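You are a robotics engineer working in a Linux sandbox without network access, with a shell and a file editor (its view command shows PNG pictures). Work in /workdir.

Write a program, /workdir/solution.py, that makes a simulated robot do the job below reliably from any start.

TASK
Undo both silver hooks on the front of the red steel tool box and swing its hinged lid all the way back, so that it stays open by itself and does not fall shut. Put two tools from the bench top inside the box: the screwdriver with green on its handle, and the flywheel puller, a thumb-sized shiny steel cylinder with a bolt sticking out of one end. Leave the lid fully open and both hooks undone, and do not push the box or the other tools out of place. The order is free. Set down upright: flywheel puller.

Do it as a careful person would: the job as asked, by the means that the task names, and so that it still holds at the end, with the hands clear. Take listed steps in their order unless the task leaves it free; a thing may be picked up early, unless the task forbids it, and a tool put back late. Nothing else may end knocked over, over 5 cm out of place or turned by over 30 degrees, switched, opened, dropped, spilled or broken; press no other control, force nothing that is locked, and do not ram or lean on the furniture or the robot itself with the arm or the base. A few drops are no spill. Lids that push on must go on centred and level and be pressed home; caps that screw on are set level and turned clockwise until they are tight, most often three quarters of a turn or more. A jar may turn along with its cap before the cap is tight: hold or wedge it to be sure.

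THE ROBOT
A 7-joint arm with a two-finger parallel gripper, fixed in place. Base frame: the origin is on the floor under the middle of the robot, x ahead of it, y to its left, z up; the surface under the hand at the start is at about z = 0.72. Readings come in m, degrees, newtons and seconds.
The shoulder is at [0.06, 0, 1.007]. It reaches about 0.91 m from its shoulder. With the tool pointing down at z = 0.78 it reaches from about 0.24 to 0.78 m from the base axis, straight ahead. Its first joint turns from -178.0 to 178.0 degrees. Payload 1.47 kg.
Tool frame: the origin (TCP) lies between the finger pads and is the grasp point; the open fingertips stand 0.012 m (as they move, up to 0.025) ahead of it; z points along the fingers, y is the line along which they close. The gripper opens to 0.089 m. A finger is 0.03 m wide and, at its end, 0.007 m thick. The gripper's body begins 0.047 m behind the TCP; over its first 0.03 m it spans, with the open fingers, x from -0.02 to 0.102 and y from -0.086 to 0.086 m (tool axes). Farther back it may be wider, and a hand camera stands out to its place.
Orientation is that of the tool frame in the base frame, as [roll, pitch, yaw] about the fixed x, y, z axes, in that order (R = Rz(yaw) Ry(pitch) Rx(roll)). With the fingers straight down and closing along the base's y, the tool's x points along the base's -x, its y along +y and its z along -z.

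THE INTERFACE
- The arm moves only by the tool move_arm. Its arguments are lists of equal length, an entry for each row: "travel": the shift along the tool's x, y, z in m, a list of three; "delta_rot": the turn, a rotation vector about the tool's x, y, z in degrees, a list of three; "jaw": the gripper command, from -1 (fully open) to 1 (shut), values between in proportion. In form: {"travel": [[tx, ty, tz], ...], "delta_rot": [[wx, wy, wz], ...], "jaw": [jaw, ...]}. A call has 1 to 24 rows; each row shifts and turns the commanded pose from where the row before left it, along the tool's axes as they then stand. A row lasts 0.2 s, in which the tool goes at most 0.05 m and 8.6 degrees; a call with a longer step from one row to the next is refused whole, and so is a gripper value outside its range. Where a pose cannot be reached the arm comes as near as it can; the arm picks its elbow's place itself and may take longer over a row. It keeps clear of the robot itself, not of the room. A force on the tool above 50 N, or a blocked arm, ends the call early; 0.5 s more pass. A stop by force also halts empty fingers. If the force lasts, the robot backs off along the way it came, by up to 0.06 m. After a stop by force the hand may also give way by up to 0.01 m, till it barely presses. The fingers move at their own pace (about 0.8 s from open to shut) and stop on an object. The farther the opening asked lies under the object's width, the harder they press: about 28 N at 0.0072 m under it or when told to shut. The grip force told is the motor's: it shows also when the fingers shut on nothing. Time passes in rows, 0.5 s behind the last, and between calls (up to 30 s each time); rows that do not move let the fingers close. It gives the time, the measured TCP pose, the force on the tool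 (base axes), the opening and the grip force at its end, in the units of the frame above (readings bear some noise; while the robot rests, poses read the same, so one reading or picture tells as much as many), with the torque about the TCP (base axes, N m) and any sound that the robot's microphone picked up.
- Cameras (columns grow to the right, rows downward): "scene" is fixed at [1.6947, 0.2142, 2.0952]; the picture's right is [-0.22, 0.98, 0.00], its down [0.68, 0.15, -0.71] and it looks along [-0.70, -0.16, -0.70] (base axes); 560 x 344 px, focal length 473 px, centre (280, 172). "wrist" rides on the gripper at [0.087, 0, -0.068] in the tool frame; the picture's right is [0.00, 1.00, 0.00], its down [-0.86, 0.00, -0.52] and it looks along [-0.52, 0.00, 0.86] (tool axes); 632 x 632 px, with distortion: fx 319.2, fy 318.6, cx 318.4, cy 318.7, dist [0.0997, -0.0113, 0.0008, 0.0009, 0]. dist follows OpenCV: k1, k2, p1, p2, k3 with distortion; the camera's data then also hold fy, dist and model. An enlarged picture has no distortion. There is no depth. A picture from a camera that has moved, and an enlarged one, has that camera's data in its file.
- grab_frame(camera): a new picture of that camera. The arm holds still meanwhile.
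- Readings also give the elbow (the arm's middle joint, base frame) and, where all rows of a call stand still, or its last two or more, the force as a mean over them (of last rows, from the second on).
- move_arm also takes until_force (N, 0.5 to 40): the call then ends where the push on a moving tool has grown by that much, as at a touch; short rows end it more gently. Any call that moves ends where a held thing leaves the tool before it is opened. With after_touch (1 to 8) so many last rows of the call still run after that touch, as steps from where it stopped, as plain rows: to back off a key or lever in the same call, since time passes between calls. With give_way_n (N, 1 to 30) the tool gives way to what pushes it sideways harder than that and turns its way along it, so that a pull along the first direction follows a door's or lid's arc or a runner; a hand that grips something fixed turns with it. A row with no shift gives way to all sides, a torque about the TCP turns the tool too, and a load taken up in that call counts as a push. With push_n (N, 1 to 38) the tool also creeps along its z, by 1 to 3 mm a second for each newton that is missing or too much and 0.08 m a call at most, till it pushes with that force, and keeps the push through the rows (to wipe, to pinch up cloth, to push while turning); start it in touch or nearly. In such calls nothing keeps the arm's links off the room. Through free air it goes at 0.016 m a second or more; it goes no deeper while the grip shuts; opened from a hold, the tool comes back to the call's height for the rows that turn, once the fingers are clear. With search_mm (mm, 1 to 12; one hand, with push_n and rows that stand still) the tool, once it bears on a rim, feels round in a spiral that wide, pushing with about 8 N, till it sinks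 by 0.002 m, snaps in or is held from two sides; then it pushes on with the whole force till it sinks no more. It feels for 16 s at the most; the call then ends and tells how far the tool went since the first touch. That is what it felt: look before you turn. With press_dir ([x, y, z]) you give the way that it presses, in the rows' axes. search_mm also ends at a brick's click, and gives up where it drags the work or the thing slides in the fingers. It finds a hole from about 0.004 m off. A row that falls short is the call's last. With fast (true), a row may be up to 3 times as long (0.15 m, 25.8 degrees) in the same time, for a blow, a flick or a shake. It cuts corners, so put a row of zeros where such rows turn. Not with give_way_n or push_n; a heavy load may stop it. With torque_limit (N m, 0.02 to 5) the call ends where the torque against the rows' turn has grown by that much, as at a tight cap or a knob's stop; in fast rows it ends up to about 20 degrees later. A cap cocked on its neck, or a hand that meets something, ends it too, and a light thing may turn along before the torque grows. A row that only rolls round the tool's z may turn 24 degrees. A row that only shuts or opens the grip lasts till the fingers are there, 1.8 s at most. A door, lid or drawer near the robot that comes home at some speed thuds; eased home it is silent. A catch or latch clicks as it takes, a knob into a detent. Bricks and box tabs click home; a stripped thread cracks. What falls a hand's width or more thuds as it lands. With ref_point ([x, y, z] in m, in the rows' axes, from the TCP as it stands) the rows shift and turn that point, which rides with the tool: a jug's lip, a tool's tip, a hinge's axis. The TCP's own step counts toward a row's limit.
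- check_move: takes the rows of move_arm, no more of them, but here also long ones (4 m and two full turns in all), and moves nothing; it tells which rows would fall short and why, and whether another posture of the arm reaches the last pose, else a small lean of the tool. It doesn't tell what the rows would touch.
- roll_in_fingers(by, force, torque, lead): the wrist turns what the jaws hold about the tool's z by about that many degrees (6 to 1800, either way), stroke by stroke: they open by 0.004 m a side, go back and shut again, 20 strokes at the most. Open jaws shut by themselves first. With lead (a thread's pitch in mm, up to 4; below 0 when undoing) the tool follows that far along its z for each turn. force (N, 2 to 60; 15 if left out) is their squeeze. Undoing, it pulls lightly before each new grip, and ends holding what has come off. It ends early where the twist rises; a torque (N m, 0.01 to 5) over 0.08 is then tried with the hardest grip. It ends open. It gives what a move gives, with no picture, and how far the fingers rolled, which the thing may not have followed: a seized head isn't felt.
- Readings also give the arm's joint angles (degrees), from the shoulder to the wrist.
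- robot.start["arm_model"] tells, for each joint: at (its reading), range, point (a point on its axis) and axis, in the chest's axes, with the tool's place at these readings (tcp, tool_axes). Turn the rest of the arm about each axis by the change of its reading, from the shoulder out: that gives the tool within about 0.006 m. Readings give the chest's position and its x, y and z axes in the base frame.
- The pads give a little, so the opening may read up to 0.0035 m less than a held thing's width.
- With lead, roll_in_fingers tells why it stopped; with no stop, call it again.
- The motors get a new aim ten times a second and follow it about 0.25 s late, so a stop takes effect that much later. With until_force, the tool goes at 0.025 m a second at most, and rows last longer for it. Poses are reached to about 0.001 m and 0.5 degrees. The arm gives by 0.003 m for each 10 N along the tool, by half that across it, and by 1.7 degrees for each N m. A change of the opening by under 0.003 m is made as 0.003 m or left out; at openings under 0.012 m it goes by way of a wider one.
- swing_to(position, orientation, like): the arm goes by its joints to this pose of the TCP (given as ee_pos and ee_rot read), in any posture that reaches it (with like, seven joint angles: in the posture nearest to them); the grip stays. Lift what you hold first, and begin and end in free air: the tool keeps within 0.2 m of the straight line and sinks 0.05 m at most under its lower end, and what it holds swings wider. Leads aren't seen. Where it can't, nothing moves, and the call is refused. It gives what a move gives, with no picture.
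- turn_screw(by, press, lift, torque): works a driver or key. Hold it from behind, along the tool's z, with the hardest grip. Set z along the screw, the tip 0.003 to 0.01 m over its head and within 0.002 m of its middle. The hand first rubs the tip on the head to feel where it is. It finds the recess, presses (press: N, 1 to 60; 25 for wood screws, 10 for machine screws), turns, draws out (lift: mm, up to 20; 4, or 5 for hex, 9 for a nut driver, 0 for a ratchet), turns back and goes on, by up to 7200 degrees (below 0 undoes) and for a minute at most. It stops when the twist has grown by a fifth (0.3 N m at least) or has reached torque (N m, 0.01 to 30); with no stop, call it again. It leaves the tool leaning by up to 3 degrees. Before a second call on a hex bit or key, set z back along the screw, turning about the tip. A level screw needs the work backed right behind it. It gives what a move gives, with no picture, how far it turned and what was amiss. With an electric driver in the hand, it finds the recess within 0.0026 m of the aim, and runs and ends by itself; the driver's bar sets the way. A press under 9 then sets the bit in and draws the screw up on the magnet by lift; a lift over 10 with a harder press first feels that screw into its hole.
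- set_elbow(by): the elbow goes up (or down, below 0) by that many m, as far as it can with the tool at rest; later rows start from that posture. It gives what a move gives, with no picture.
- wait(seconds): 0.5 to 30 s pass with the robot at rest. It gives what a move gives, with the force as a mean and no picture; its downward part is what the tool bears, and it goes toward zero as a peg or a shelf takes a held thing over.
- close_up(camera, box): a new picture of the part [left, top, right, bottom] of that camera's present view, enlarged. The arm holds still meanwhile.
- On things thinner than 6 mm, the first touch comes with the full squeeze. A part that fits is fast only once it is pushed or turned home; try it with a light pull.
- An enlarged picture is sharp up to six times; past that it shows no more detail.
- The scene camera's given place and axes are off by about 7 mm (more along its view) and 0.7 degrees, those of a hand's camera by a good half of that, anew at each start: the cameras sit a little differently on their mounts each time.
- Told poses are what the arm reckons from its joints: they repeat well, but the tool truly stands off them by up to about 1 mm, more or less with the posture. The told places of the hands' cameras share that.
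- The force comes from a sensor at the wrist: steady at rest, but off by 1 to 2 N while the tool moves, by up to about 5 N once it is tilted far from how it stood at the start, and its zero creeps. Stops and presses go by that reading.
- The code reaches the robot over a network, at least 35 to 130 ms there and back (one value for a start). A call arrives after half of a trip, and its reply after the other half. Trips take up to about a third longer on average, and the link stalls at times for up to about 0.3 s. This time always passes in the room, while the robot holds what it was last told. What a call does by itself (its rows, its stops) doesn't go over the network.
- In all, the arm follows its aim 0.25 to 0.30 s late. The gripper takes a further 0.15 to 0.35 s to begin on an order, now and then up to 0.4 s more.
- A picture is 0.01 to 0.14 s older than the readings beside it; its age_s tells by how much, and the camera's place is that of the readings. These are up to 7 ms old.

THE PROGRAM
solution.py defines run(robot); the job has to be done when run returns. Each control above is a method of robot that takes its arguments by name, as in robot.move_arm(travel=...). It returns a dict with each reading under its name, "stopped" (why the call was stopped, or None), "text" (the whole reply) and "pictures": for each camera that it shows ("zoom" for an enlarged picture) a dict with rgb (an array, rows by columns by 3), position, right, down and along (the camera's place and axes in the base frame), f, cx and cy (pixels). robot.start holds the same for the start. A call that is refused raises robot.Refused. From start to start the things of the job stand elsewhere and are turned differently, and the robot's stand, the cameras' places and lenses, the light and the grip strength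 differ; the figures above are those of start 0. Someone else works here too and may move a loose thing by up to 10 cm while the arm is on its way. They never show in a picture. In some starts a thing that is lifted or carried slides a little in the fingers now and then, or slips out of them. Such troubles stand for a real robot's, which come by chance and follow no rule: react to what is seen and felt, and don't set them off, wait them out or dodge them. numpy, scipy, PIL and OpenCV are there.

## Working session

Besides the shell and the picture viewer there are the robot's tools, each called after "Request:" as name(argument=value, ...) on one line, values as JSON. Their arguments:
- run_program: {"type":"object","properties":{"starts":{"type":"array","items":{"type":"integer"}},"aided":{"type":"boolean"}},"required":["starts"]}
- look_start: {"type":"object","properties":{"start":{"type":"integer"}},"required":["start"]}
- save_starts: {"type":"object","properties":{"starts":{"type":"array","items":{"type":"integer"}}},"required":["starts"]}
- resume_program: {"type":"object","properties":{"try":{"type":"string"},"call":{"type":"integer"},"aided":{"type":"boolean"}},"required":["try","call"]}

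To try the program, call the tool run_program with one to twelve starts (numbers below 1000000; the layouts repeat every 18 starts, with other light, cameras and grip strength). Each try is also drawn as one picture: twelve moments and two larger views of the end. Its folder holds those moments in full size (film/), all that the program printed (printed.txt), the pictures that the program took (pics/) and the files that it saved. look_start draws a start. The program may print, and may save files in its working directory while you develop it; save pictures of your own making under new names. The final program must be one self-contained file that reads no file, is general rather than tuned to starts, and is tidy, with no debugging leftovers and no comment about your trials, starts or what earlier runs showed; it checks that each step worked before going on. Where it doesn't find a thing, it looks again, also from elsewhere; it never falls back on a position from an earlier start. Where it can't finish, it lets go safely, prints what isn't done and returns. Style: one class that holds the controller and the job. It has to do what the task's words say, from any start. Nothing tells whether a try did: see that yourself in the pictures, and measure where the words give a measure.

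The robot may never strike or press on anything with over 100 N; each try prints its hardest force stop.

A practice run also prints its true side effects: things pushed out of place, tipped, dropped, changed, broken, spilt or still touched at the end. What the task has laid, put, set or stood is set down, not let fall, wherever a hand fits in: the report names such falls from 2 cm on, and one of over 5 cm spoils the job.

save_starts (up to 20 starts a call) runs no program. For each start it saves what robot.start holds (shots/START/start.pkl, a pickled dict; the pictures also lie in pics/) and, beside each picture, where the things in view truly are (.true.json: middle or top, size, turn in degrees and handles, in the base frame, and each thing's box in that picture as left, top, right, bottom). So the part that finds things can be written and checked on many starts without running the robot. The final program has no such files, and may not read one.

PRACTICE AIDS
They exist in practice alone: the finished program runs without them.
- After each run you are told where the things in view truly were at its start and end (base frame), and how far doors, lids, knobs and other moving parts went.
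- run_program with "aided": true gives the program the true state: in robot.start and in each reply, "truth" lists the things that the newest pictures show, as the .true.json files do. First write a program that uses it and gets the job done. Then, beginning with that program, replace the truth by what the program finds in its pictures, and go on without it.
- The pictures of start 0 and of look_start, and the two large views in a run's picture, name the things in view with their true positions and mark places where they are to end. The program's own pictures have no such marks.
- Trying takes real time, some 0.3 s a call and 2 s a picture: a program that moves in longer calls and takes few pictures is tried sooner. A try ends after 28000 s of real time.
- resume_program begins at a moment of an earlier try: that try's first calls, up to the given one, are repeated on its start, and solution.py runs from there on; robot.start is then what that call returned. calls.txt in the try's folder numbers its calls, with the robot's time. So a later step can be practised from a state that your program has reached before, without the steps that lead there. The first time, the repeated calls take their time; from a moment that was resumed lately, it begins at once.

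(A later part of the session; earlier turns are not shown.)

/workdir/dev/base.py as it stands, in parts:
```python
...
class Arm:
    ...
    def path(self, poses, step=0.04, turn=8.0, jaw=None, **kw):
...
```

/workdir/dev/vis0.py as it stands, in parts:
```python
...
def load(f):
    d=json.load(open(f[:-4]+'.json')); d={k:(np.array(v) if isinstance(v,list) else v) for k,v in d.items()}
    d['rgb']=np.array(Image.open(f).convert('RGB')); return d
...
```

Create /workdir/dev/main.py:
```python
"""Open the red tool box and put the green screwdriver and the flywheel puller into it.

Everything is found with the wrist camera. Lengths are in m, angles in degrees.
The box frame has its origin under the middle of the box, x along it and y to the hooks.
A heading is the direction, seen from above, of the camera's side of the hand.
"""
from itertools import combinations, product
from types import SimpleNamespace

import cv2
import numpy as np
from scipy.ndimage import gaussian_filter1d, map_coordinates
from scipy.optimize import least_squares
from scipy.spatial.transform import Rotation

X, Y, Z = np.eye(3)
BENCH = 0.72
TRAVEL_Z = BENCH + 0.36
OPEN = 0.089

# The box, in its own frame.
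BODY_HALF = np.array([0.18, 0.0795, 0.055])
LID_HALF = np.array([0.18, 0.0795, 0.0143])
HINGE = np.array([0, -0.083, 0.109])
LID_MIDDLE = np.array([0, 0.083, 0.0153])
HANDLE = np.array([0, 0.103, 0.062])
LID_BACK = 100
FLOOR = 0.002
HOOK_PIVOT = np.array([0.11, 0, 0.074])
HOOK_KNOB = np.array([0.009, 0.098, 0.043])
HOOK_SHANK = np.array([[0.009, 0.088, z] for z in np.linspace(0.018, 0.05, 9)])
HOOK_UNDONE = 75

# The tools as turned shapes: sides (from, to, radius) and rims (at, radius, half arc).
SHAFT = {"sides": [(0.008, 0.075, 0.003)], "rims": []}
PULLER = {
    "sides": [(0.002, 0.016, 0.0131), (0.019, 0.036, 0.0143), (0.044, 0.05, 0.0065), (0.053, 0.066, 0.009)],
    "rims": [(0.001, 0.0131, 70), (0.0375, 0.0125, 90), (0.041, 0.012, 90), (0.053, 0.009, 60), (0.068, 0.008, 180)],
}
GREEN_NECK, GREEN_BUTT, DRIVER_GRIP, DRIVER_HALF, DRIVER_RADIUS = -0.0105, -0.086, -0.041, 0.092, 0.011
PULLER_GRIP, PULLER_RADIUS = 0.038, 0.0135

# Pictures are straightened to this ideal camera.
SIZE, FOCAL = 632, 340.0
CENTRE = (SIZE - 1) / 2


def turn(axis, angle):
    return Rotation.from_rotvec(np.radians(angle) * np.asarray(axis, float)).as_matrix()


def down(heading):
    """The tool's axes with the fingers pointing straight down."""
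    return turn(Z, heading) @ np.diag([1.0, -1.0, -1.0])


def wrap(angle):
    return (angle + 180) % 360 - 180


def direction(vector):
    return np.degrees(np.arctan2(vector[1], vector[0]))


def unit(vectors):
    return vectors / np.linalg.norm(vectors, axis=-1, keepdims=True)


def climb(score, guess, steps, rounds):
    """Pattern search for the top of score near guess; the steps are halved each round."""
    best = np.array(guess, float)
    top = score(best)
    for size in 0.5 ** np.arange(rounds):
        for _ in range(40):
            trials = [best + sign * size * step for step in np.diag(steps) for sign in (-1, 1)]
            values = [score(trial) for trial in trials]
            if max(values) <= top:
                break
            best, top = trials[np.argmax(values)], max(values)
    return best, top


class ToolBoxJob:
    def __init__(self, robot):
        self.robot = robot
        self.model = {key: np.array(value) for key, value in robot.start["arm_model"].items()}
        self.chest = np.array(robot.start["chest position"])
        self.state = robot.start
        self.place, self.axes = self.measured()
        self.opening = OPEN
        self.holding = False
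        self.mount = np.zeros(6)
        self.box = None
        self.left = ["undo the hooks", "open the lid", "put the screwdriver in", "stand the puller in the box"]

    # ------------------------------------------------------------------ the arm

    def measured(self):
        return np.array(self.state["ee_pos"]), Rotation.from_euler("xyz", self.state["ee_rot"], degrees=True).as_matrix()

    def follow(self, poses, step=0.04, **stops):
        """Take the tool through (place, axes) poses; False if it was stopped or fell short."""
        rows = []
        place, axes = self.place, self.axes
        for goal, goal_axes in poses:
            spin = Rotation.from_matrix(axes.T @ goal_axes).as_rotvec(degrees=True)
            count = int(max(np.linalg.norm(goal - place) / step, np.linalg.norm(spin) / 8)) + 1
            shift, spin = (goal - place) / count, spin / count
            for _ in range(count):
                travel = axes.T @ shift
                place, axes = place + shift, axes @ turn(spin, 1)
                rows.append((travel.tolist(), spin.tolist(), place, axes))
        for first in range(0, len(rows), 24):
            travels, spins, places, frames = zip(*rows[first:first + 24])
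            jaws = [1 - 2 * self.opening / OPEN] * len(travels)
            self.state = self.robot.move_arm(travel=list(travels), delta_rot=list(spins), jaw=jaws, **stops)
            self.place, self.axes = places[-1], frames[-1]
            place, axes = self.measured()
            lag = np.linalg.norm(place - self.place)
            if self.state["stopped"] or lag > 0.015 or np.abs(axes - self.axes).max() > 0.08:
                self.place, self.axes = place, axes
                return False
        return True

    def go(self, place, axes=None):
        """A move through free air, which has to succeed."""
        self.go_through([(place, self.axes if axes is None else axes)])

    def go_through(self, poses):
        if not self.follow(poses):
            raise RuntimeError(self.state["stopped"] or "the arm fell short of a pose")

    def feel(self, shift, force, step=0.02):
        """Shift the tool slowly; True if it touched something on the way."""
        return not self.follow([(self.place + shift, self.axes)], step, until_force=force)

    def grip(self, opening):
        """Drive the fingers to an opening and return the width that they reach."""
        self.opening = opening
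        self.state = self.robot.move_arm(travel=[[0, 0, 0]], delta_rot=[[0, 0, 0]], jaw=[1 - 2 * opening / OPEN])
        return self.state["width"]

    def bearing(self, place):
        return direction(place - self.chest - self.model["point"][0])

    def wrist_turn(self, place, heading):
        """About what the last joint reads with the hand down at this place and heading."""
        return wrap(self.bearing(place) - heading)

    def glide(self, place, axes):
        """Go straight to a pose, turning the hand the way round that its last joint allows."""
        start, end = direction(self.axes[:, 0]), direction(axes[:, 0])
        joint = self.state["joint angles"][6]
        joint += wrap(self.wrist_turn(self.place, start) - joint)
        sweep = self.bearing(place) - self.wrist_turn(place, end) - self.bearing(self.place) + joint
        thirds = [(self.place + (place - self.place) * part, down(start + sweep * part)) for part in (1 / 3, 2 / 3)]
        self.go_through((thirds if abs(sweep) > 150 else []) + [(place, axes)])

    def travel(self, place, axes):
        """Go to a pose by way of a height that clears the open lid, with the arm drawn in."""
        def above(point, reach):
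            return np.append(point[:2] * min(1, reach / np.linalg.norm(point[:2])), max(TRAVEL_Z, point[2]))

        if self.place[2] < TRAVEL_Z - 0.03:
            lift = max(self.place[2], BENCH + 0.2)
            self.go_through([(np.append(self.place[:2], lift), self.axes), (above(self.place, 0.62), self.axes)])
        self.glide(above(place, 0.66), axes)
        if np.linalg.norm(place - self.place) > 0.002:
            self.go(place, axes)

    def swing(self, place, axes, joints):
        """Go to a pose by the joints; False if the robot finds no way."""
        try:
            self.state = self.robot.swing_to(
                position=place.tolist(), like=[float(angle) for angle in joints],
                orientation=Rotation.from_matrix(axes).as_euler("xyz", degrees=True).tolist())
        except self.robot.Refused:
            return False
        self.place, self.axes = self.measured()
        return not self.state["stopped"]

    def go_elbow_up(self, place, heading):
        """Go to a high pose and take up the plain posture, with the elbow on top."""
        joints = [self.bearing(place), 15, 0, 90, 0, 75, self.wrist_turn(place, heading)]
        if not self.swing(place, down(heading), joints):
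            self.travel(place, down(heading))

    def links(self, joints):
        """The tool's place and axes, and each joint's point and axis, at these joint angles."""
        model, axes, origin, points, lines = self.model, np.eye(3), self.chest, [], []
        for point, axis, angle in zip(model["point"], unit(model["axis"]), joints - model["at"]):
            points.append(origin + axes @ point)
            lines.append(axes @ axis)
            axes = axes @ turn(axis, angle)
            origin = points[-1] - axes @ point
        return origin + axes @ model["tcp"], axes @ model["tool_axes"].T, points, lines

    def lead_elbow_off_lid(self):
        """Swivel the elbow to the box's front, until the wrist's bulge will pass the open lid."""
        def room(joints):
            place, _, points, lines = self.links(joints)
            return (points[5] - 0.08 * lines[5] - place) @ self.frame()[:, 1] + 0.112

        place, axes = self.place, self.axes
        for _ in range(8):
            now = np.array(self.state["joint angles"], float)
            if room(now) > 0.028:
                break

            def misfit(joints):
                tool, tool_axes, _, _ = self.links(joints)
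                twist = Rotation.from_matrix(tool_axes @ axes.T).as_rotvec()
                return np.r_[tool - place, 0.2 * twist, 0.1 * (room(joints) - 0.034)] * 1000

            low, high = np.maximum(now - 18, self.model["range"][:, 0]), np.minimum(now + 18, self.model["range"][:, 1])
            if not self.swing(place, axes, least_squares(misfit, now, bounds=(low, high)).x):
                break

    # --------------------------------------------------------------- the camera

    def look(self):
        """A straightened picture from the wrist, with the maps that the searches use."""
        self.state = self.robot.wait(seconds=0.5)
        self.place, self.axes = self.measured()
        return self.prepare(self.robot.grab_frame(camera="wrist")["pictures"]["wrist"], self.state["width"])

    @staticmethod
    def prepare(picture, width):
        lens = np.array([[picture["f"], 0, picture["cx"]], [0, picture["fy"], picture["cy"]], [0, 0, 1]])
        ideal = np.array([[FOCAL, 0, CENTRE], [0, FOCAL, CENTRE], [0, 0, 1]])
        maps = cv2.initUndistortRectifyMap(lens, np.array(picture["dist"]), None, ideal, (SIZE, SIZE), cv2.CV_32FC1)
        rgb = cv2.remap(picture["rgb"], *maps, cv2.INTER_CUBIC, borderMode=cv2.BORDER_REPLICATE)
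        red, green, blue = cv2.split(cv2.GaussianBlur(rgb.astype(np.float32), (0, 0), 0.7))
        total = red + green + blue + 30
        # Edge directions as doubled angles: clutter cancels, and it is all one which side is brighter.
        shade = np.log(total + 30)
        slope = (cv2.Sobel(shade, -1, 1, 0) + 1j * cv2.Sobel(shade, -1, 0, 1)) / 8
        edges = slope ** 2 / (abs(slope) ** 2 + 0.02 ** 2)
        edges = cv2.GaussianBlur(edges.real, (0, 0), 1.2) + 1j * cv2.GaussianBlur(edges.imag, (0, 0), 1.2)
        rows, columns = (np.indices((SIZE, SIZE)) - CENTRE) / FOCAL
        free = (rows < 0.09 + 0.06 * (width > 0.08)) | ((rows < 0.68) & (abs(columns) < width / 0.28))
        return SimpleNamespace(
            grey=cv2.cvtColor(rgb, cv2.COLOR_RGB2GRAY), paint=red - green, silver=green, edges=edges, free=free,
            redness=(red - green) / total, greenness=(green - np.maximum(red, blue)) / total,
            place=np.array(picture["position"]),
            axes=Rotation.from_matrix(np.column_stack([picture[k] for k in ("right", "down", "along")])).as_matrix())

    def eye(self, view):
        """The camera's place and axes, with the fault of its mount taken out."""
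        return view.place + view.axes @ self.mount[:3], view.axes @ turn(self.mount[3:], 1)

    def project(self, view, points):
        place, axes = self.eye(view)
        seen = (points - place) @ axes
        return CENTRE + FOCAL * seen[..., :2] / np.maximum(seen[..., 2:], 1e-3)

    def rays(self, view, pixels):
        return np.column_stack([(pixels - CENTRE) / FOCAL, np.ones(len(pixels))]) @ self.eye(view)[1].T

    def on_level(self, view, pixels, height):
        place, rays = self.eye(view)[0], self.rays(view, pixels)
        return place + rays * (height - place[2]) / np.minimum(rays[:, 2:], -0.05)

    @staticmethod
    def sample(image, pixels, order=1):
        return map_coordinates(image, [pixels[..., 1], pixels[..., 0]], order=order)

    def shared_features(self, views):
        """For each pair of views, the pixels at which they show the same marks."""
        sift = cv2.SIFT_create(2500, contrastThreshold=0.012)
        marks = [(view, *sift.detectAndCompute(view.grey, view.free.astype(np.uint8))) for view in views]
        pairs = []
        for (one, spots, looks), (other, other_spots, other_looks) in combinations(marks, 2):
            if min(len(spots), len(other_spots)) < 2:
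                continue
            matches = [a for a, b in cv2.BFMatcher().knnMatch(looks, other_looks, k=2) if a.distance < 0.75 * b.distance]
            pixels = np.array([spots[m.queryIdx].pt + other_spots[m.trainIdx].pt for m in matches]).reshape(-1, 4) - 0.25
            pixels = pixels[abs(self.ray_gaps(one, other, pixels)) < 6]
            pairs.append((one, other, pixels))
        return pairs

    def ray_gaps(self, one, other, pixels):
        """By about how many pixels the two rays to each mark miss one another."""
        base = self.eye(other)[0] - self.eye(one)[0]
        first, second = self.rays(one, pixels[:, :2]), self.rays(other, pixels[:, 2:])
        normals = np.cross(base, first)
        return FOCAL * (normals * second).sum(1) / np.sqrt((normals ** 2 + np.cross(base, second) ** 2).sum(1))

    # ------------------------------------------------------------ seeing the box

    def frame(self):
        return turn(Z, self.box[2])

    def from_box(self, points):
        return np.asarray(points) @ self.frame().T + [self.box[0], self.box[1], BENCH]

    def to_box(self, points):
        return (points - [self.box[0], self.box[1], BENCH]) @ self.frame()

    def box_pose(self, offset, heading, tilt=0):
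        return self.from_box(offset), self.frame() @ turn(X, -tilt) @ down(heading)

    @staticmethod
    def blocks(box):
        """Body and lid of a box (x, y, turn, lid angle), each as its middle and half edges."""
        frame, origin = turn(Z, box[2]), np.array([box[0], box[1], BENCH])
        lid = frame @ turn(X, box[3])
        return [(origin + Z * BODY_HALF[2], frame * BODY_HALF), (origin + frame @ HINGE + lid @ LID_MIDDLE, lid * LID_HALF)]

    def cover(self, view, box):
        """How well the box's outline and the red part of the picture overlap, from 0 to 1."""
        red, free = view.redness[::4, ::4] > 0.1, view.free[::4, ::4]
        drawn = np.zeros(red.shape, np.uint8)
        for middle, halves in self.blocks(box):
            corners = self.project(view, middle + np.array(list(product((-1, 1), repeat=3))) @ halves.T)
            cv2.fillConvexPoly(drawn, cv2.convexHull(np.int32(corners.clip(-5e3, 5e3) * 4)), 1, shift=4)
        return (red & free & (drawn > 0)).sum() / max(1, (free & (red | (drawn > 0))).sum())

    def outline(self, view, part, reach):
        """Points on the outline of body or lid, the red edge's pixel near each, and its normal."""
        middle, halves = self.blocks(self.box)[part]
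        eye = np.linalg.solve(halves, self.eye(view)[0] - middle)
        points, along = [], []
        for axis, first, second in product(range(3), (-1, 1), (-1, 1)):
            corner = np.insert([first, second], axis, 0)
            if (corner * eye > 1).sum() == 1:
                spread = np.linspace(-0.92, 0.92, int(np.linalg.norm(halves[:, axis]) / 0.0035))
                points += [corner + t * np.eye(3)[axis] for t in spread]
                along += [halves[:, axis] * 0.01] * len(spread)
        points = np.array(points)
        places = middle + points @ halves.T
        pixels = self.project(view, places)
        normals = unit(self.project(view, places + along) - pixels)[:, ::-1] * [1, -1]
        normals *= np.sign(((pixels - self.project(view, middle)) * normals).sum(1))[:, None]
        offsets = np.arange(-reach, reach + 0.1, 0.5)
        drop = -gaussian_filter1d(
            self.sample(view.paint, pixels[:, None] + normals[:, None] * offsets[:, None]), 1.5, axis=1, order=1)
        peak = drop[:, 1:-1].argmax(1) + 1
        before, top, after = (drop[np.arange(len(peak)), peak + k] for k in (-1, 0, 1))
        shift = offsets[peak] + 0.25 * np.clip((before - after) / np.minimum(before - 2 * top + after, -1e-6), -2, 2)
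        pixels += normals * shift[:, None]
        inside, outside = pixels - 4 * normals, pixels + 4 * normals
        good = (self.sample(view.redness, inside) > 0.1) & (self.sample(view.redness, outside) < 0.08)
        good &= self.sample(view.free, pixels + reach * normals, 0) & self.sample(view.free, outside, 0)
        return points[good], pixels[good], normals[good]

    def fit_box(self, views, calibrate=False):
        """Fit the box to its red edges; with calibrate, the camera's mount along with it."""
        pairs = self.shared_features(views) if calibrate else []
        for reach in (14, 7, 4, 3):
            edges = [(view, part, *self.outline(view, part, reach)) for view in views for part in (0, 1)]
            last = self.box

            def misfit(values):
                if calibrate:
                    self.mount = values[4:]
                blocks = self.blocks(values)
                errors = [(values[:4] - last) / [0.02, 0.02, 5, 5 if last[3] else 0.001], self.mount / ([0.004] * 3 + [0.4] * 3)]
                for view, part, points, pixels, normals in edges:
                    middle, halves = blocks[part]
                    errors.append(((self.project(view, middle + points @ halves.T) - pixels) * normals).sum(1))
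                return np.concatenate(errors + [self.ray_gaps(*pair) for pair in pairs])

            guess = np.r_[self.box, self.mount] if calibrate else self.box
            values = least_squares(misfit, guess, loss="soft_l1", f_scale=0.5, x_scale="jac").x
            misfit(values)
            self.box = np.append(values[:3], values[3] if last[3] else 0)

    def match_box(self, view, guesses):
        """Lay the box over the red in a picture, from the best of some guesses; False if it isn't there."""
        fits = [climb(lambda box: self.cover(view, box), guess, [0.02, 0.02, 6, 12], 4) for guess in guesses]
        box, cover = max(fits, key=lambda fit: fit[1])
        if cover < 0.65:
            return False
        self.box = np.append(box[:3], box[3] if box[3] > 15 else 0)
        self.fit_box([view])
        return True

    def find_box(self):
        """Find the shut box and its front, then calibrate the camera on it."""
        for index, spot in enumerate(([0.5, 0.25], [0.55, 0.0], [0.4, 0.45], [0.45, -0.2])):
            place = np.append(spot, BENCH + 0.43)
            if index:
                self.travel(place, down(90))
            else:
                self.go_elbow_up(place, 90)
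            view = self.look()
            count, _, stats, middles = cv2.connectedComponentsWithStats(np.uint8((view.redness > 0.1) & view.free))
            if count > 1:
                middle = self.on_level(view, middles[[1 + stats[1:, 4].argmax()]], BENCH + 0.12)[0]
                if self.match_box(view, [[middle[0], middle[1], angle, 0] for angle in (-45, 0, 45, 90)]):
                    break
        else:
            raise RuntimeError("the tool box is not to be seen")
        # The handle sits off the lid's middle, toward the hooks.
        bar = HINGE + HANDLE + np.outer(np.linspace(-0.04, 0.04, 17), X)
        front, back = (self.sample(view.silver, self.project(view, self.from_box(bar * [1, s, 1]))).mean() for s in (1, -1))
        self.box[2] = wrap(self.box[2] + 180 * (back > front))
        views = [view]
        for pose in (([-0.04, 0.09, 0.33], 125), ([0.04, 0.09, 0.3], 55), ([0, 0.12, 0.28], 90), ([0, 0.14, 0.24], 90, 15)):
            self.go(*self.box_pose(*pose))
            views.append(self.look())
        self.fit_box(views, calibrate=True)

    def view_box(self, poses):
        """Look at the box from the first of these poses that shows it, and renew its pose and lid angle."""
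        for pose in poses:
            self.go(*self.box_pose(*pose))
            view = self.look()
            if self.match_box(view, [np.append(self.box[:3], lid) for lid in (0, LID_BACK)]):
                return view
        raise RuntimeError("the tool box is no longer to be seen")

    def view_front(self):
        return self.view_box([([0, 0.14, 0.24], 90, 15), ([0, 0.14, 0.32], 90, 10)])

    def view_top(self):
        return self.view_box([([0, 0.03, 0.38], 90), ([0, 0.09, 0.4], 90)])

    def hook_point(self, side, angle, points):
        """Where points of the hook at side -1 or 1 lie when it is swung out by angle."""
        return self.from_box((HOOK_PIVOT + points @ turn(Y, angle).T) * [side, 1, 1])

    def hook_angle(self, view, side):
        angles = np.arange(0, 91, 3)
        shanks = np.array([self.hook_point(side, angle, HOOK_SHANK) for angle in angles])
        return angles[np.log(self.sample(view.silver, self.project(view, shanks)) + 10).mean(1).argmax()]

    # ---------------------------------------------------------- seeing the tools

    def likeness(self, views, shape, origins, axes):
        """How well the edges in the views fit a turned shape, for each of its origins and axes."""
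        points, tangents = [], []
        for start, end, radius in shape["sides"]:
            for along, side in product(np.linspace(start, end, max(2, int((end - start) / 0.0035))), (-1, 1)):
                points.append((along, 0, side * radius))
                tangents.append((1, 0, 0))
        for along, radius, arc in shape["rims"]:
            for angle in np.radians(np.arange(10 - arc, arc, 20)):
                points.append((along, radius * np.cos(angle), radius * np.sin(angle)))
                tangents.append((0, -np.sin(angle), np.cos(angle)))
        total, count = 0, 0
        for view in views:
            across = unit(np.cross(axes, self.eye(view)[0] - origins))
            frames = np.stack([np.broadcast_to(axes, across.shape), np.cross(across, axes), across], 1)
            places = origins[:, None] + np.array(points) @ frames
            pixels = self.project(view, places)
            run = (self.project(view, places + 1e-3 * np.array(tangents) @ frames) - pixels) @ [1, 1j]
            shown = self.sample(view.free, pixels, 0)
            fit = -(self.sample(view.edges, pixels) * run.conj() ** 2).real / (abs(run) ** 2 + 1e-9)
            total = total + (fit * shown).mean(1)
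            count = count + shown.mean(1)
        return total / np.maximum(count, 0.8 * len(views))

    def see_screwdriver(self, view, level):
        """The screwdriver's middle and its axis toward the tip, from its two green bands; or None."""
        height = level + DRIVER_RADIUS
        _, _, stats, middles = cv2.connectedComponentsWithStats(np.uint8((view.greenness > 0.06) & view.free))
        spots = self.on_level(view, middles[1:], height)
        areas = stats[1:, 4] * (np.linalg.norm(spots - view.place, axis=1) / FOCAL) ** 2
        spots = spots[(areas > 3e-5) & (areas < 1.2e-3)]
        best, top = None, 0.15
        for neck, butt in product(spots, repeat=2):
            if abs(np.linalg.norm(neck - butt) - (GREEN_NECK - GREEN_BUTT)) < 0.014:
                axis = unit(neck - butt)
                middle = neck - GREEN_NECK * axis
                aside = np.outer(np.linspace(-0.003, 0.003, 7), np.cross(Z, axis))
                score = self.likeness([view], SHAFT, middle + aside, axis).max()
                if score > top:
                    best, top = SimpleNamespace(place=middle, axis=axis), score
        return best

    def see_puller(self, views, around, span, least):
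        """The foot of the upright puller within span of a point on its level; or None."""
        steps = np.arange(-span, span + 1e-6, 0.003)
        feet = around + np.array([(x, y, 0) for x in steps for y in steps])
        guess = feet[self.likeness(views, PULLER, feet, Z).argmax()]
        shift, score = climb(lambda xy: self.likeness(views, PULLER, guess[None] + [*xy, 0], Z)[0], [0, 0], [0.001] * 2, 2)
        return SimpleNamespace(place=guess + [*shift, 0], axis=Z, score=score) if score > least else None

    # ----------------------------------------------------------- hooks and lid

    def swing_hook(self, side, angle):
        """Take a hook by its knob and swing it outward, down to its stop."""
        far = self.bearing(self.place) * side > 0
        axes = self.frame() @ turn(Y, -20 * side * far) @ turn(X, -15) @ down(90)

        def pose(at):
            return self.hook_point(side, at, HOOK_KNOB) - axes @ [-0.015, 0, 0.015], axes

        self.opening = 0.0245
        self.go(pose(angle)[0] - 0.08 * axes[:, 2], axes)
        if not self.feel(0.08 * axes[:, 2], 5) and 0.008 < self.grip(0.0062) < 0.016:
            if self.follow([pose(at) for at in np.arange(angle + 6, 85, 6)]):
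                self.feel(-0.025 * Z, 5, 0.003)
        self.grip(0.022)
        self.go(self.place - 0.11 * axes[:, 2])
        self.opening = OPEN

    def undo_hooks(self):
        for _ in range(8):
            view = self.view_front()
            angles = {side: self.hook_angle(view, side) for side in (-1, 1)}
            side = min(angles, key=angles.get)
            if angles[side] >= HOOK_UNDONE:
                return
            self.swing_hook(side, angles[side])
        raise RuntimeError("a hook stays done up")

    def swing_lid(self):
        """Take the lid by its handle and lead it round the hinge to its stop."""
        def pose(at):
            axes = self.frame() @ turn(X, 0.7 * at) @ down(0)
            return self.from_box(HINGE + turn(X, at) @ HANDLE) - 0.008 * axes[:, 2], axes

        angle = self.box[3]
        place, axes = pose(angle)
        self.opening = 0.04
        self.go(place - 0.08 * axes[:, 2], axes)
        if not self.feel(0.08 * axes[:, 2], 5) and 0.007 < self.grip(0) < 0.014:
            if self.follow([pose(at) for at in np.arange(angle + 4, LID_BACK - 3, 4)]):
                self.follow([pose(at) for at in np.arange(LID_BACK - 3, LID_BACK + 1.1)])
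        self.grip(0.031)
        back = self.place - 0.06 * self.axes[:, 2]
        self.go_through([(back, self.axes), (np.append(back[:2], TRAVEL_Z + 0.02), self.frame() @ down(0))])
        self.opening = OPEN

    def open_lid(self):
        for _ in range(4):
            if self.box[3] > LID_BACK - 4:
                return
            self.swing_lid()
            self.view_top()
        raise RuntimeError("the lid does not stay back")

    # --------------------------------------------------------------- the tools

    def survey(self):
        """Look over the bench behind the box from one high pose after another."""
        for offset, heading in (([-0.1, -0.4], 90), ([0.02, -0.3], 125), ([-0.06, -0.46], 45), ([-0.16, -0.6], 90),
                                ([-0.2, -0.25], 60), ([0.05, -0.2], 90), ([-0.25, -0.5], 0), ([-0.1, 0.05], 90)):
            self.travel(*self.box_pose(offset + [0.36], heading))
            yield self.look()

    def grasp_headings(self, place, headings):
        """The headings that the last joint allows, those first that keep the camera over the near bench."""
        def awkwardness(heading):
            camera = place + 0.11 * down(heading)[:, 0]
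            x, y, _ = abs(self.to_box(camera) - [0, -0.04, 0])
            at_box = x < 0.24 and y < 0.17
            return 10 * at_box + 10 * (abs(self.wrist_turn(place, heading)) > 165) + np.linalg.norm(camera[:2])

        return sorted(headings, key=awkwardness)

    def close_on(self, least, most):
        """Shut the fingers; True if they hold something of such a width. Else they let go and rise."""
        opening = self.opening
        self.holding = least < self.grip(0) < most
        if not self.holding:
            self.grip(opening)
            self.go(self.place + 0.08 * Z)
        return self.holding

    def pick_screwdriver(self):
        """Find the screwdriver and take it by its handle; the sign of its tip along the tool's x, or 0."""
        self.opening = OPEN
        tool = next(filter(None, (self.see_screwdriver(view, BENCH) for view in self.survey())), None)
        blocked = 0
        for attempt in range(6):
            if tool is None:
                return 0
            grip = tool.place + DRIVER_GRIP * tool.axis
            heading = self.grasp_headings(grip, direction(tool.axis) + np.array([0, 180]))[blocked % 2]
            axes = down(heading)
            if np.linalg.norm(self.place - grip - 0.09 * Z) > 0.03 or np.abs(axes - self.axes).max() > 0.3:
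                self.glide(grip + 0.22 * Z, axes)
                seen = self.see_screwdriver(self.look(), BENCH)
                if seen is None or np.linalg.norm(seen.place - tool.place) > 0.02:
                    tool = seen
                    continue
            self.opening = 0.05
            self.go(grip + 0.09 * Z, axes)
            seen = self.see_screwdriver(self.look(), BENCH)
            if seen is None or seen.axis @ tool.axis < 0.97 or np.linalg.norm(seen.place - tool.place) > 0.02:
                self.go(grip + 0.22 * Z)
                tool = self.see_screwdriver(self.look(), BENCH)
                continue
            tool = seen
            grip = tool.place + DRIVER_GRIP * tool.axis
            self.go(grip + 0.06 * Z, down(heading + wrap(2 * (direction(tool.axis) - heading)) / 2))
            if self.feel(-0.0425 * Z, 5):
                blocked += 1
                self.go(grip + 0.22 * Z)
            elif self.close_on(0.018, 0.028):
                return np.sign(tool.axis @ self.axes[:, 0])
        return 0

    def pick_puller(self):
        """Find the upright puller and take it by its body; False if that fails."""
        self.opening = OPEN
        views, tool = [], None
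        for view in self.survey():
            views.append(view)
            if len(views) >= 3:
                tool = self.see_puller(views[-3:], self.from_box([0, -0.42, 0]), 0.33, 0.16)
                if tool:
                    break
        blocked = 0
        for attempt in range(6):
            if tool is None:
                return False
            heading = self.grasp_headings(tool.place, self.box[2] + np.arange(0, 360, 60))[blocked % 6]
            views = []
            for swerve in (-45, 0):
                side = heading + swerve * np.sign(-self.wrist_turn(tool.place, heading))
                self.glide(tool.place + down(side) @ [0.01, 0, -0.21], down(side))
                views.append(self.look())
            seen = self.see_puller(views, tool.place, 0.13, 0.2)
            if seen is None or np.linalg.norm(seen.place - tool.place) > 0.02:
                tool = seen
                continue
            tool = seen
            self.opening = 0.055
            self.go(tool.place + 0.115 * Z)
            seen = self.see_puller([self.look()], tool.place, 0.006, 0.22)
            if seen is None:
                continue
            self.go(seen.place + 0.11 * Z)
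            if self.feel((PULLER_GRIP - 0.11) * Z, 5):
                blocked += 1
                self.go(tool.place + 0.2 * Z)
            elif self.close_on(0.024, 0.033):
                return True
        return False

    def put_in_box(self, along, height):
        """Carry what is held to a spot on the box's middle line and set it down from about this height."""
        place, axes = self.box_pose([along, 0, FLOOR + height], 0)
        self.go(self.place + 0.1 * Z)
        self.travel(place + 0.13 * Z, axes)
        self.lead_elbow_off_lid()
        self.go(place + 0.03 * Z, axes)
        touched = self.feel(-0.04 * Z, 4, 0.004)
        self.grip(self.state["width"] + 0.013)
        self.holding = False
        self.go(self.place + 0.14 * Z)
        self.go(self.from_box([along, 0, 0.38]))
        self.go_elbow_up(self.from_box([0, 0.03, 0.38]), self.box[2] + 90)
        self.opening = OPEN

    def do_job(self):
        self.find_box()
        self.undo_hooks()
        self.open_lid()
        ahead = self.pick_screwdriver()
        self.put_in_box(ahead * (0.068 + DRIVER_GRIP), 0.029)
        view = self.view_top()
        print(self.see_screwdriver(view, BENCH + FLOOR))
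        self.pick_puller()
        self.put_in_box(-ahead * 0.058, PULLER_GRIP)
        views = [self.view_top()]
        for pose in (([-0.06, -0.02, 0.36], 50), ([0.06, -0.02, 0.36], 130)):
            self.go(*self.box_pose(*pose))
            views.append(self.look())
        print(self.see_puller(views, self.from_box([0, 0, FLOOR]), 0.17, 0))
        view = self.view_front()
        print([self.hook_angle(view, s) for s in (-1, 1)], self.box)


def run(robot):
    ToolBoxJob(robot).do_job()
```

```text
New file created successfully at /workdir/dev/main.py
```

```bash
cd /workdir; cat > dev/off.py <<'E'
import sys,pickle,glob,time
sys.path.insert(0,'dev')
from main import *
np.set_printoptions(precision=4,suppress=True,linewidth=170)
class R: start=pickle.load(open('shots/5/start.pkl','rb'))
def tr(d,n): return next((t for t in d['truth'] if t['name']==n),None)
def loadrun(folder):
    j=ToolBoxJob(R); V={}
    for f in sorted(glob.glob(folder+'/v*.pkl')):
        d=pickle.load(open(f,'rb')); v=j.prepare(d['pic'],d['width']); v.d=d; k=f.split('_')[-1][:-4]
        V[k+'b'*(k in V)]=v
    return j,V
if __name__=='__main__':
  for s in (0,1,2,3,5,7,8,9,10,11,12,13):
    j,V=loadrun(f'runs/007_start{s}'); B=np.array(tr(V['A'].d,'tool box lid')['pivot'])-[0,-0.083,0.109]
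    view=V['A']; t0=time.time()
    count,_,stats,middles=cv2.connectedComponentsWithStats(np.uint8((view.redness>0.1)&view.free))
    middle=j.on_level(view,middles[[1+stats[1:,4].argmax()]],BENCH+0.12)[0]
    ok=j.match_box(view,[[middle[0],middle[1],a,0] for a in (-45,0,45,90)]); b1=j.box.copy()
    bar=HINGE+HANDLE+np.outer(np.linspace(-0.04,0.04,17),X)
    fb=[j.sample(view.silver,j.project(view,j.from_box(bar*[1,s,1]))).mean().round() for s in (1,-1)]
    j.box[2]=wrap(j.box[2]+180*(fb[1]>fb[0]))
    j.fit_box([V[k] for k in 'ADCB'],True)
    e=lambda b:np.r_[(b[:2]-B[:2])*1e3,b[2:]].round(1)
    print(s,ok,e(b1),fb,e(j.box),(j.mount*[1e3,1e3,1e3,1,1,1]).round(1),'%.1fs'%(time.time()-t0))
    out=[]
    for k in ('B','B2','O','E'):
        if k in V:
            j.match_box(V[k],[np.append(j.box[:3],l) for l in (0,100)]); out+=[k,e(j.box),round(j.cover(V[k],j.box),2),[int(j.hook_angle(V[k],s)) for s in (-1,1)]]
    print('    ',*out); out=[]
    for k in ('S0','S1','S2','S3','E'):
        if k in V:
            t=j.see_screwdriver(V[k],BENCH+.002*(k=='E')); T=tr(V[k].d,'flat screwdriver')
            out+=[k,None if t is None or T is None else np.r_[(t.place-T['centre'])[:2]*1e3,wrap(direction(t.axis)-T['yaw'])].round(1)]
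    for ks,sp in ((('P0','P1','P1b'),.2),(('P1','P1b'),.13),(('P2',),.009),(('P3',),.009),(('E',),.1)):
        if ks[0] in V:
            T=np.array(tr(V[ks[0]].d,'flywheel puller')['centre']); t=j.see_puller([V[k] for k in ks],np.r_[T[:2],BENCH+.002*(ks[0]=='E')],sp,0)
            out+=[ks[0],((t.place-T)[:2]*1e3).round(1),round(t.score,2)]
    print('    ',*out)
E
python3 dev/off.py
```

```text
0 True [ 3.9 -4.1 -0.1  0. ] [np.float32(115.0), np.float32(58.0)] [ 1.9 -0.7  0.2  0. ] [-1.3  0.  -6.5 -0.  -0.4 -0.1] 0.7s
     B [ 2.5 -0.9  0.2  0. ] 0.81 [3, 0] B2 [ 2.6 -0.9  0.2  0. ] 0.82 [84, 87] O [  1.2  -0.6   0.2 100.3] 0.87 [90, 84] E [  0.9  -1.    0.2 100.2] 0.85 [87, 90]
     S0 [ 1.8  2.7 -2.5] S1 [ 0.9 -0.8 -0.8] S2 [ 0.2 -0.5 -0.9] S3 None E [1.6 0.3 0.5] P0 [1. 1.] 0.29 P1 [2.  0.5] 0.33 P2 [1. 0.] 0.37 P3 [0.5 0.5] 0.3 E [ 1.  -0.5] 0.41
1 True [ -3.2 -24.3  -0.8   0. ] [np.float32(47.0), np.float32(46.0)] [ -5.3 -17.1  -0.6   0. ] [ 1.  -5.4  5.6  0.4  0.   0. ] 0.6s
     B [14.1  3.4 -0.7  0. ] 0.68 [27, 78] B2 [12.8  3.1 -0.7  0. ] 0.69 [81, 87] O [ -6.1 -17.   -0.2  82.9] 0.84 [90, 90] E [ -7.8 -12.   -0.3  71.6] 0.82 [90, 90]
     S0 [-1.   5.3  1.9] S1 [-0.7 -1.7 -0.3] S2 [-3.  -2.6 -0.7] S3 [-5.  -4.3 -1.1] E [ 0.2  2.8 -0.1] P0 [-5.5  4. ] 0.24 P1 [0.  5.5] 0.25 P2 [-4.  6.] 0.3 P3 [-4.5  6. ] 0.17 E [3. 2.] 0.41
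2 True [ 6.1 -3.  -0.1  0. ] [np.float32(156.0), np.float32(50.0)] [ 0.7 -1.9 -0.3  0. ] [-2.1 -1.  -0.7  0.  -0.4  0.2] 0.6s
     B [ 0.9 -1.8 -0.3  0. ] 0.89 [3, 0] B2 [-0.2 -2.2 -0.2  0. ] 0.9 [84, 84] O [ -0.4  -1.5  -0.2 100.4] 0.91 [78, 81] E [-0.3 -1.8 -0.2 99.9] 0.9 [78, 78]
     S0 [-1.1  2.5 -3.5] S1 [-0.4 -1.3 -1.3] S2 [-1.6 -1.5 -1.4] S3 None E [ 2.5 -2.9 -1.3] P0 [-0.5 -1. ] 0.33 P1 [ 0.5 -1.5] 0.38 P2 [-0.5 -1.5] 0.39 P3 [-1.  0.] 0.27 E [ 1. -2.] 0.44
3 True [-3.2 -2.8  0.2  0. ] [np.float32(167.0), np.float32(69.0)] [ 0.1  1.4 -0.1  0. ] [ 2.5 -1.3  1.2  0.3  0.1  0.3] 0.6s
     B [ 0.1  1.5 -0.1  0. ] 0.84 [3, 0] B2 [-0.1  2.   0.   0. ] 0.86 [84, 84] O [ -0.1   1.7  -0.  100.2] 0.89 [78, 81] E [-0.2  1.5 -0.1 99.9] 0.86 [60, 81]
     S0 [-0.2 -0.7  0.4] S1 [ 1.3 -0.9 -0.1] S2 [-0.7 -0.4 -1.2] S3 None E [1.5 1.2 0.2] P0 [0. 2.] 0.36 P1 [0.  1.5] 0.4 P2 [-1.  2.] 0.41 P3 [-0.5  3. ] 0.22 E [0. 2.] 0.39
5 True [-6.5 -1.4 -0.4  0. ] [np.float32(129.0), np.float32(46.0)] [-0.2 -1.3  0.   0. ] [ 3.6 -2.2 -2.9 -0.4  0.4 -0.2] 0.6s
     B [ 0.2 -1.4  0.1  0. ] 0.85 [3, 0] B2 [ 0.1 -1.3  0.1  0. ] 0.88 [87, 84] O [ -0.3  -1.3  -0.  100.1] 0.89 [78, 81] E [ -0.7  -1.4  -0.1 100. ] 0.87 [78, 81]
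     S0 [-0.8 -0.1 -1. ] S1 [ 0.5 -0.9 -0.5] S2 [-0.4 -1.1 -1.2] S3 None E [ 0.1 -0.5 -0.1] P0 [-0.5  0. ] 0.36 P1 [0. 0.] 0.39 P2 [-0.5 -0.5] 0.44 P3 [-1.   0.5] 0.32 E [ 0.  -0.5] 0.44
7 True [-4.2 -1.   0.3  0. ] [np.float32(190.0), np.float32(67.0)] [ 0.7 -1.5  0.1  0. ] [ 1.5 -2.4  2.2 -0.3  0.3  0.1] 0.6s
     B [ 0.6 -1.5  0.2  0. ] 0.88 [3, 0] B2 [ 1.  -1.7  0.2  0. ] 0.88 [84, 84] O [ -0.1  -1.5   0.1 100.1] 0.9 [78, 78]
     S0 [ 1.9 -2.3  1. ] S1 [ 0.2 -2.  -0.3] S2 [ 0.8 -3.3  0.1] S3 [ 1.2 -5.9 -0.5]
8 True [3.6 1.4 0.1 0. ] [np.float32(158.0), np.float32(55.0)] [ 0.6 -0.3  0.2  0. ] [-3.8 -0.  -0.6 -0.2  0.   0. ] 0.6s
     B [ 0.5 -0.3  0.2  0. ] 0.88 [3, 0] B2 [ 0.7 -0.7  0.2  0. ] 0.88 [84, 84] O [ -0.3  -0.5   0.2 100. ] 0.89 [78, 81] E [-0.4 -0.4  0.2 99.9] 0.88 [78, 78]
     S0 [1.3 2.5 4.5] S1 [ 2.3 -0.5 -0.2] S2 [ 2.5 -0.  -0.3] S3 [ 4.3  0.3 -0.5] E [ 0.7  0.6 -1.6] P0 [0.5 0.5] 0.34 P1 [0.5 0.5] 0.4 P2 [0.  0.5] 0.41 P3 [-1.  1.] 0.24 E [-2.  -2.5] 0.41
9 True [-0.4 -2.  -0.3  0. ] [np.float32(158.0), np.float32(48.0)] [ 0.2 -0.2  0.   0. ] [ 1.9 -0.5  1.6  0.1 -0.1 -0.4] 0.6s
     B [ 0.4 -0.2  0.1  0. ] 0.91 [3, 0] B2 [-0.  -0.3  0.2  0. ] 0.92 [84, 84] O [-0.7 -0.1  0.1 99.9] 0.93 [78, 78]
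     S0 [0.8 1.4 0.2] S1 [-0.7 -0.7 -0.5] S2 [-0.2 -1.5 -0.4] S3 [ 0.9 -2.8 -0.5]
10 True [ 0.5 -3.9 -0.3  0. ] [np.float32(148.0), np.float32(53.0)] [-0.1 -1.   0.   0. ] [-3.1 -1.6 -4.3  0.   0.2 -0.1] 0.6s
     B [ 0.3 -0.9  0.1  0. ] 0.86 [3, 0] B2 [-0.1 -1.1  0.1  0. ] 0.87 [84, 84] O [ -0.9  -1.1   0.1 100.4] 0.9 [78, 81]
     S0 [ 1.1  1.2 -2.6]
11 True [ 1.4  3.1 -0.1  0. ] [np.float32(171.0), np.float32(77.0)] [ 0.4 -1.4 -0.2  0. ] [-2.2 -0.6 -2.  -0.6 -0.1  0.2] 0.6s
     B [ 0.6 -1.5 -0.2  0. ] 0.89 [3, 0] B2 [-0.3 -1.4 -0.1  0. ] 0.89 [84, 84] O [ -0.5  -1.6  -0.1 100. ] 0.9 [78, 81] E [-0.7 -1.8 -0.2 99.9] 0.89 [78, 78]
     S0 [ 0.7  2.  -3. ] S1 [ 1.2 -1.7 -0.3] S2 [ 2.3 -1.3 -0.3] S3 [ 4.1 -1.5 -0. ] E [ 0.6 -0.8 -2. ] P0 [-1.  1.] 0.32 P1 [0. 0.] 0.36 P2 [ 0. -1.] 0.38 P3 [0.5 0. ] 0.24 E [-1.5 -3.5] 0.41
12 True [-4.7  5.5 -0.2  0. ] [np.float32(171.0), np.float32(57.0)] [0.2 0.2 0.  0. ] [ 2.4 -0.1  1.8 -0.6  0.2 -0.1] 0.5s
     B [0.6 0.4 0.1 0. ] 0.89 [3, 0] B2 [-0.4  0.3  0.2  0. ] 0.91 [84, 84] O [ -0.9   0.    0.3 100.3] 0.91 [78, 78] E [ -0.6  -0.    0.2 100. ] 0.9 [78, 78]
     S0 [ 0.8 -1.2 -0.8] S1 [ 1.9 -2.  -2.3] S2 [ 2.  -3.6 -2.1] S3 None E [ 2.4 -3.5 -2.7] P0 [0.5 0.5] 0.32 P1 [1. 0.] 0.36 P2 [-0.5  0.5] 0.42 P3 [0.  1.5] 0.3 E [-0.5 -0.5] 0.38
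13 True [-9.2  1.8 -0.7  0. ] [np.float32(124.0), np.float32(49.0)] [-0.1 -0.8  0.2  0. ] [ 1.   1.3 -6.3 -0.3  0.4 -0.4] 0.6s
     B [ 0.3 -1.1  0.3  0. ] 0.88 [3, 0] B2 [ 0.1 -0.6  0.3  0. ] 0.88 [87, 84] O [ -1.4  -0.7   0.3 132.4] 0.91 [78, 87] E [-1.5 -1.2  0.3 99.4] 0.88 [78, 90]
     S0 [-0.9  1.5 -2.1] S1 [-1.3 -1.4 -0.8] S2 [-2.1 -0.9 -1.1] S3 [-2.8 -0.7 -0.7] E [-0.8 -1.   0.4] P0 [-1.   0.5] 0.34 P1 [-0.5  0. ] 0.38 P2 [-1.5  0.5] 0.41 P3 [-4.  3.] 0.27 E [-1. -2.] 0.42
```

```bash
cd /workdir; cat > dev/t10.py <<'E'
import sys
sys.path.insert(0,'dev')
from off import *
from PIL import Image
rows=[]
for s,ks in ((1,'A B O'),(13,'A B O')):
    j,V=loadrun(f'runs/007_start{s}')
    rows.append(np.hstack([V[k].d['pic']['rgb'] for k in ks.split()]))
    rows.append(np.hstack([cv2.applyColorMap(np.uint8(np.clip(V[k].redness/.3+.2,0,1)*255),cv2.COLORMAP_JET)[...,::-1] for k in ks.split()]))
Image.fromarray(np.vstack(rows)).resize((1422,1896)).save('/tmp/m.png')
E
python3 dev/t10.py
```

```text
(no output)
```

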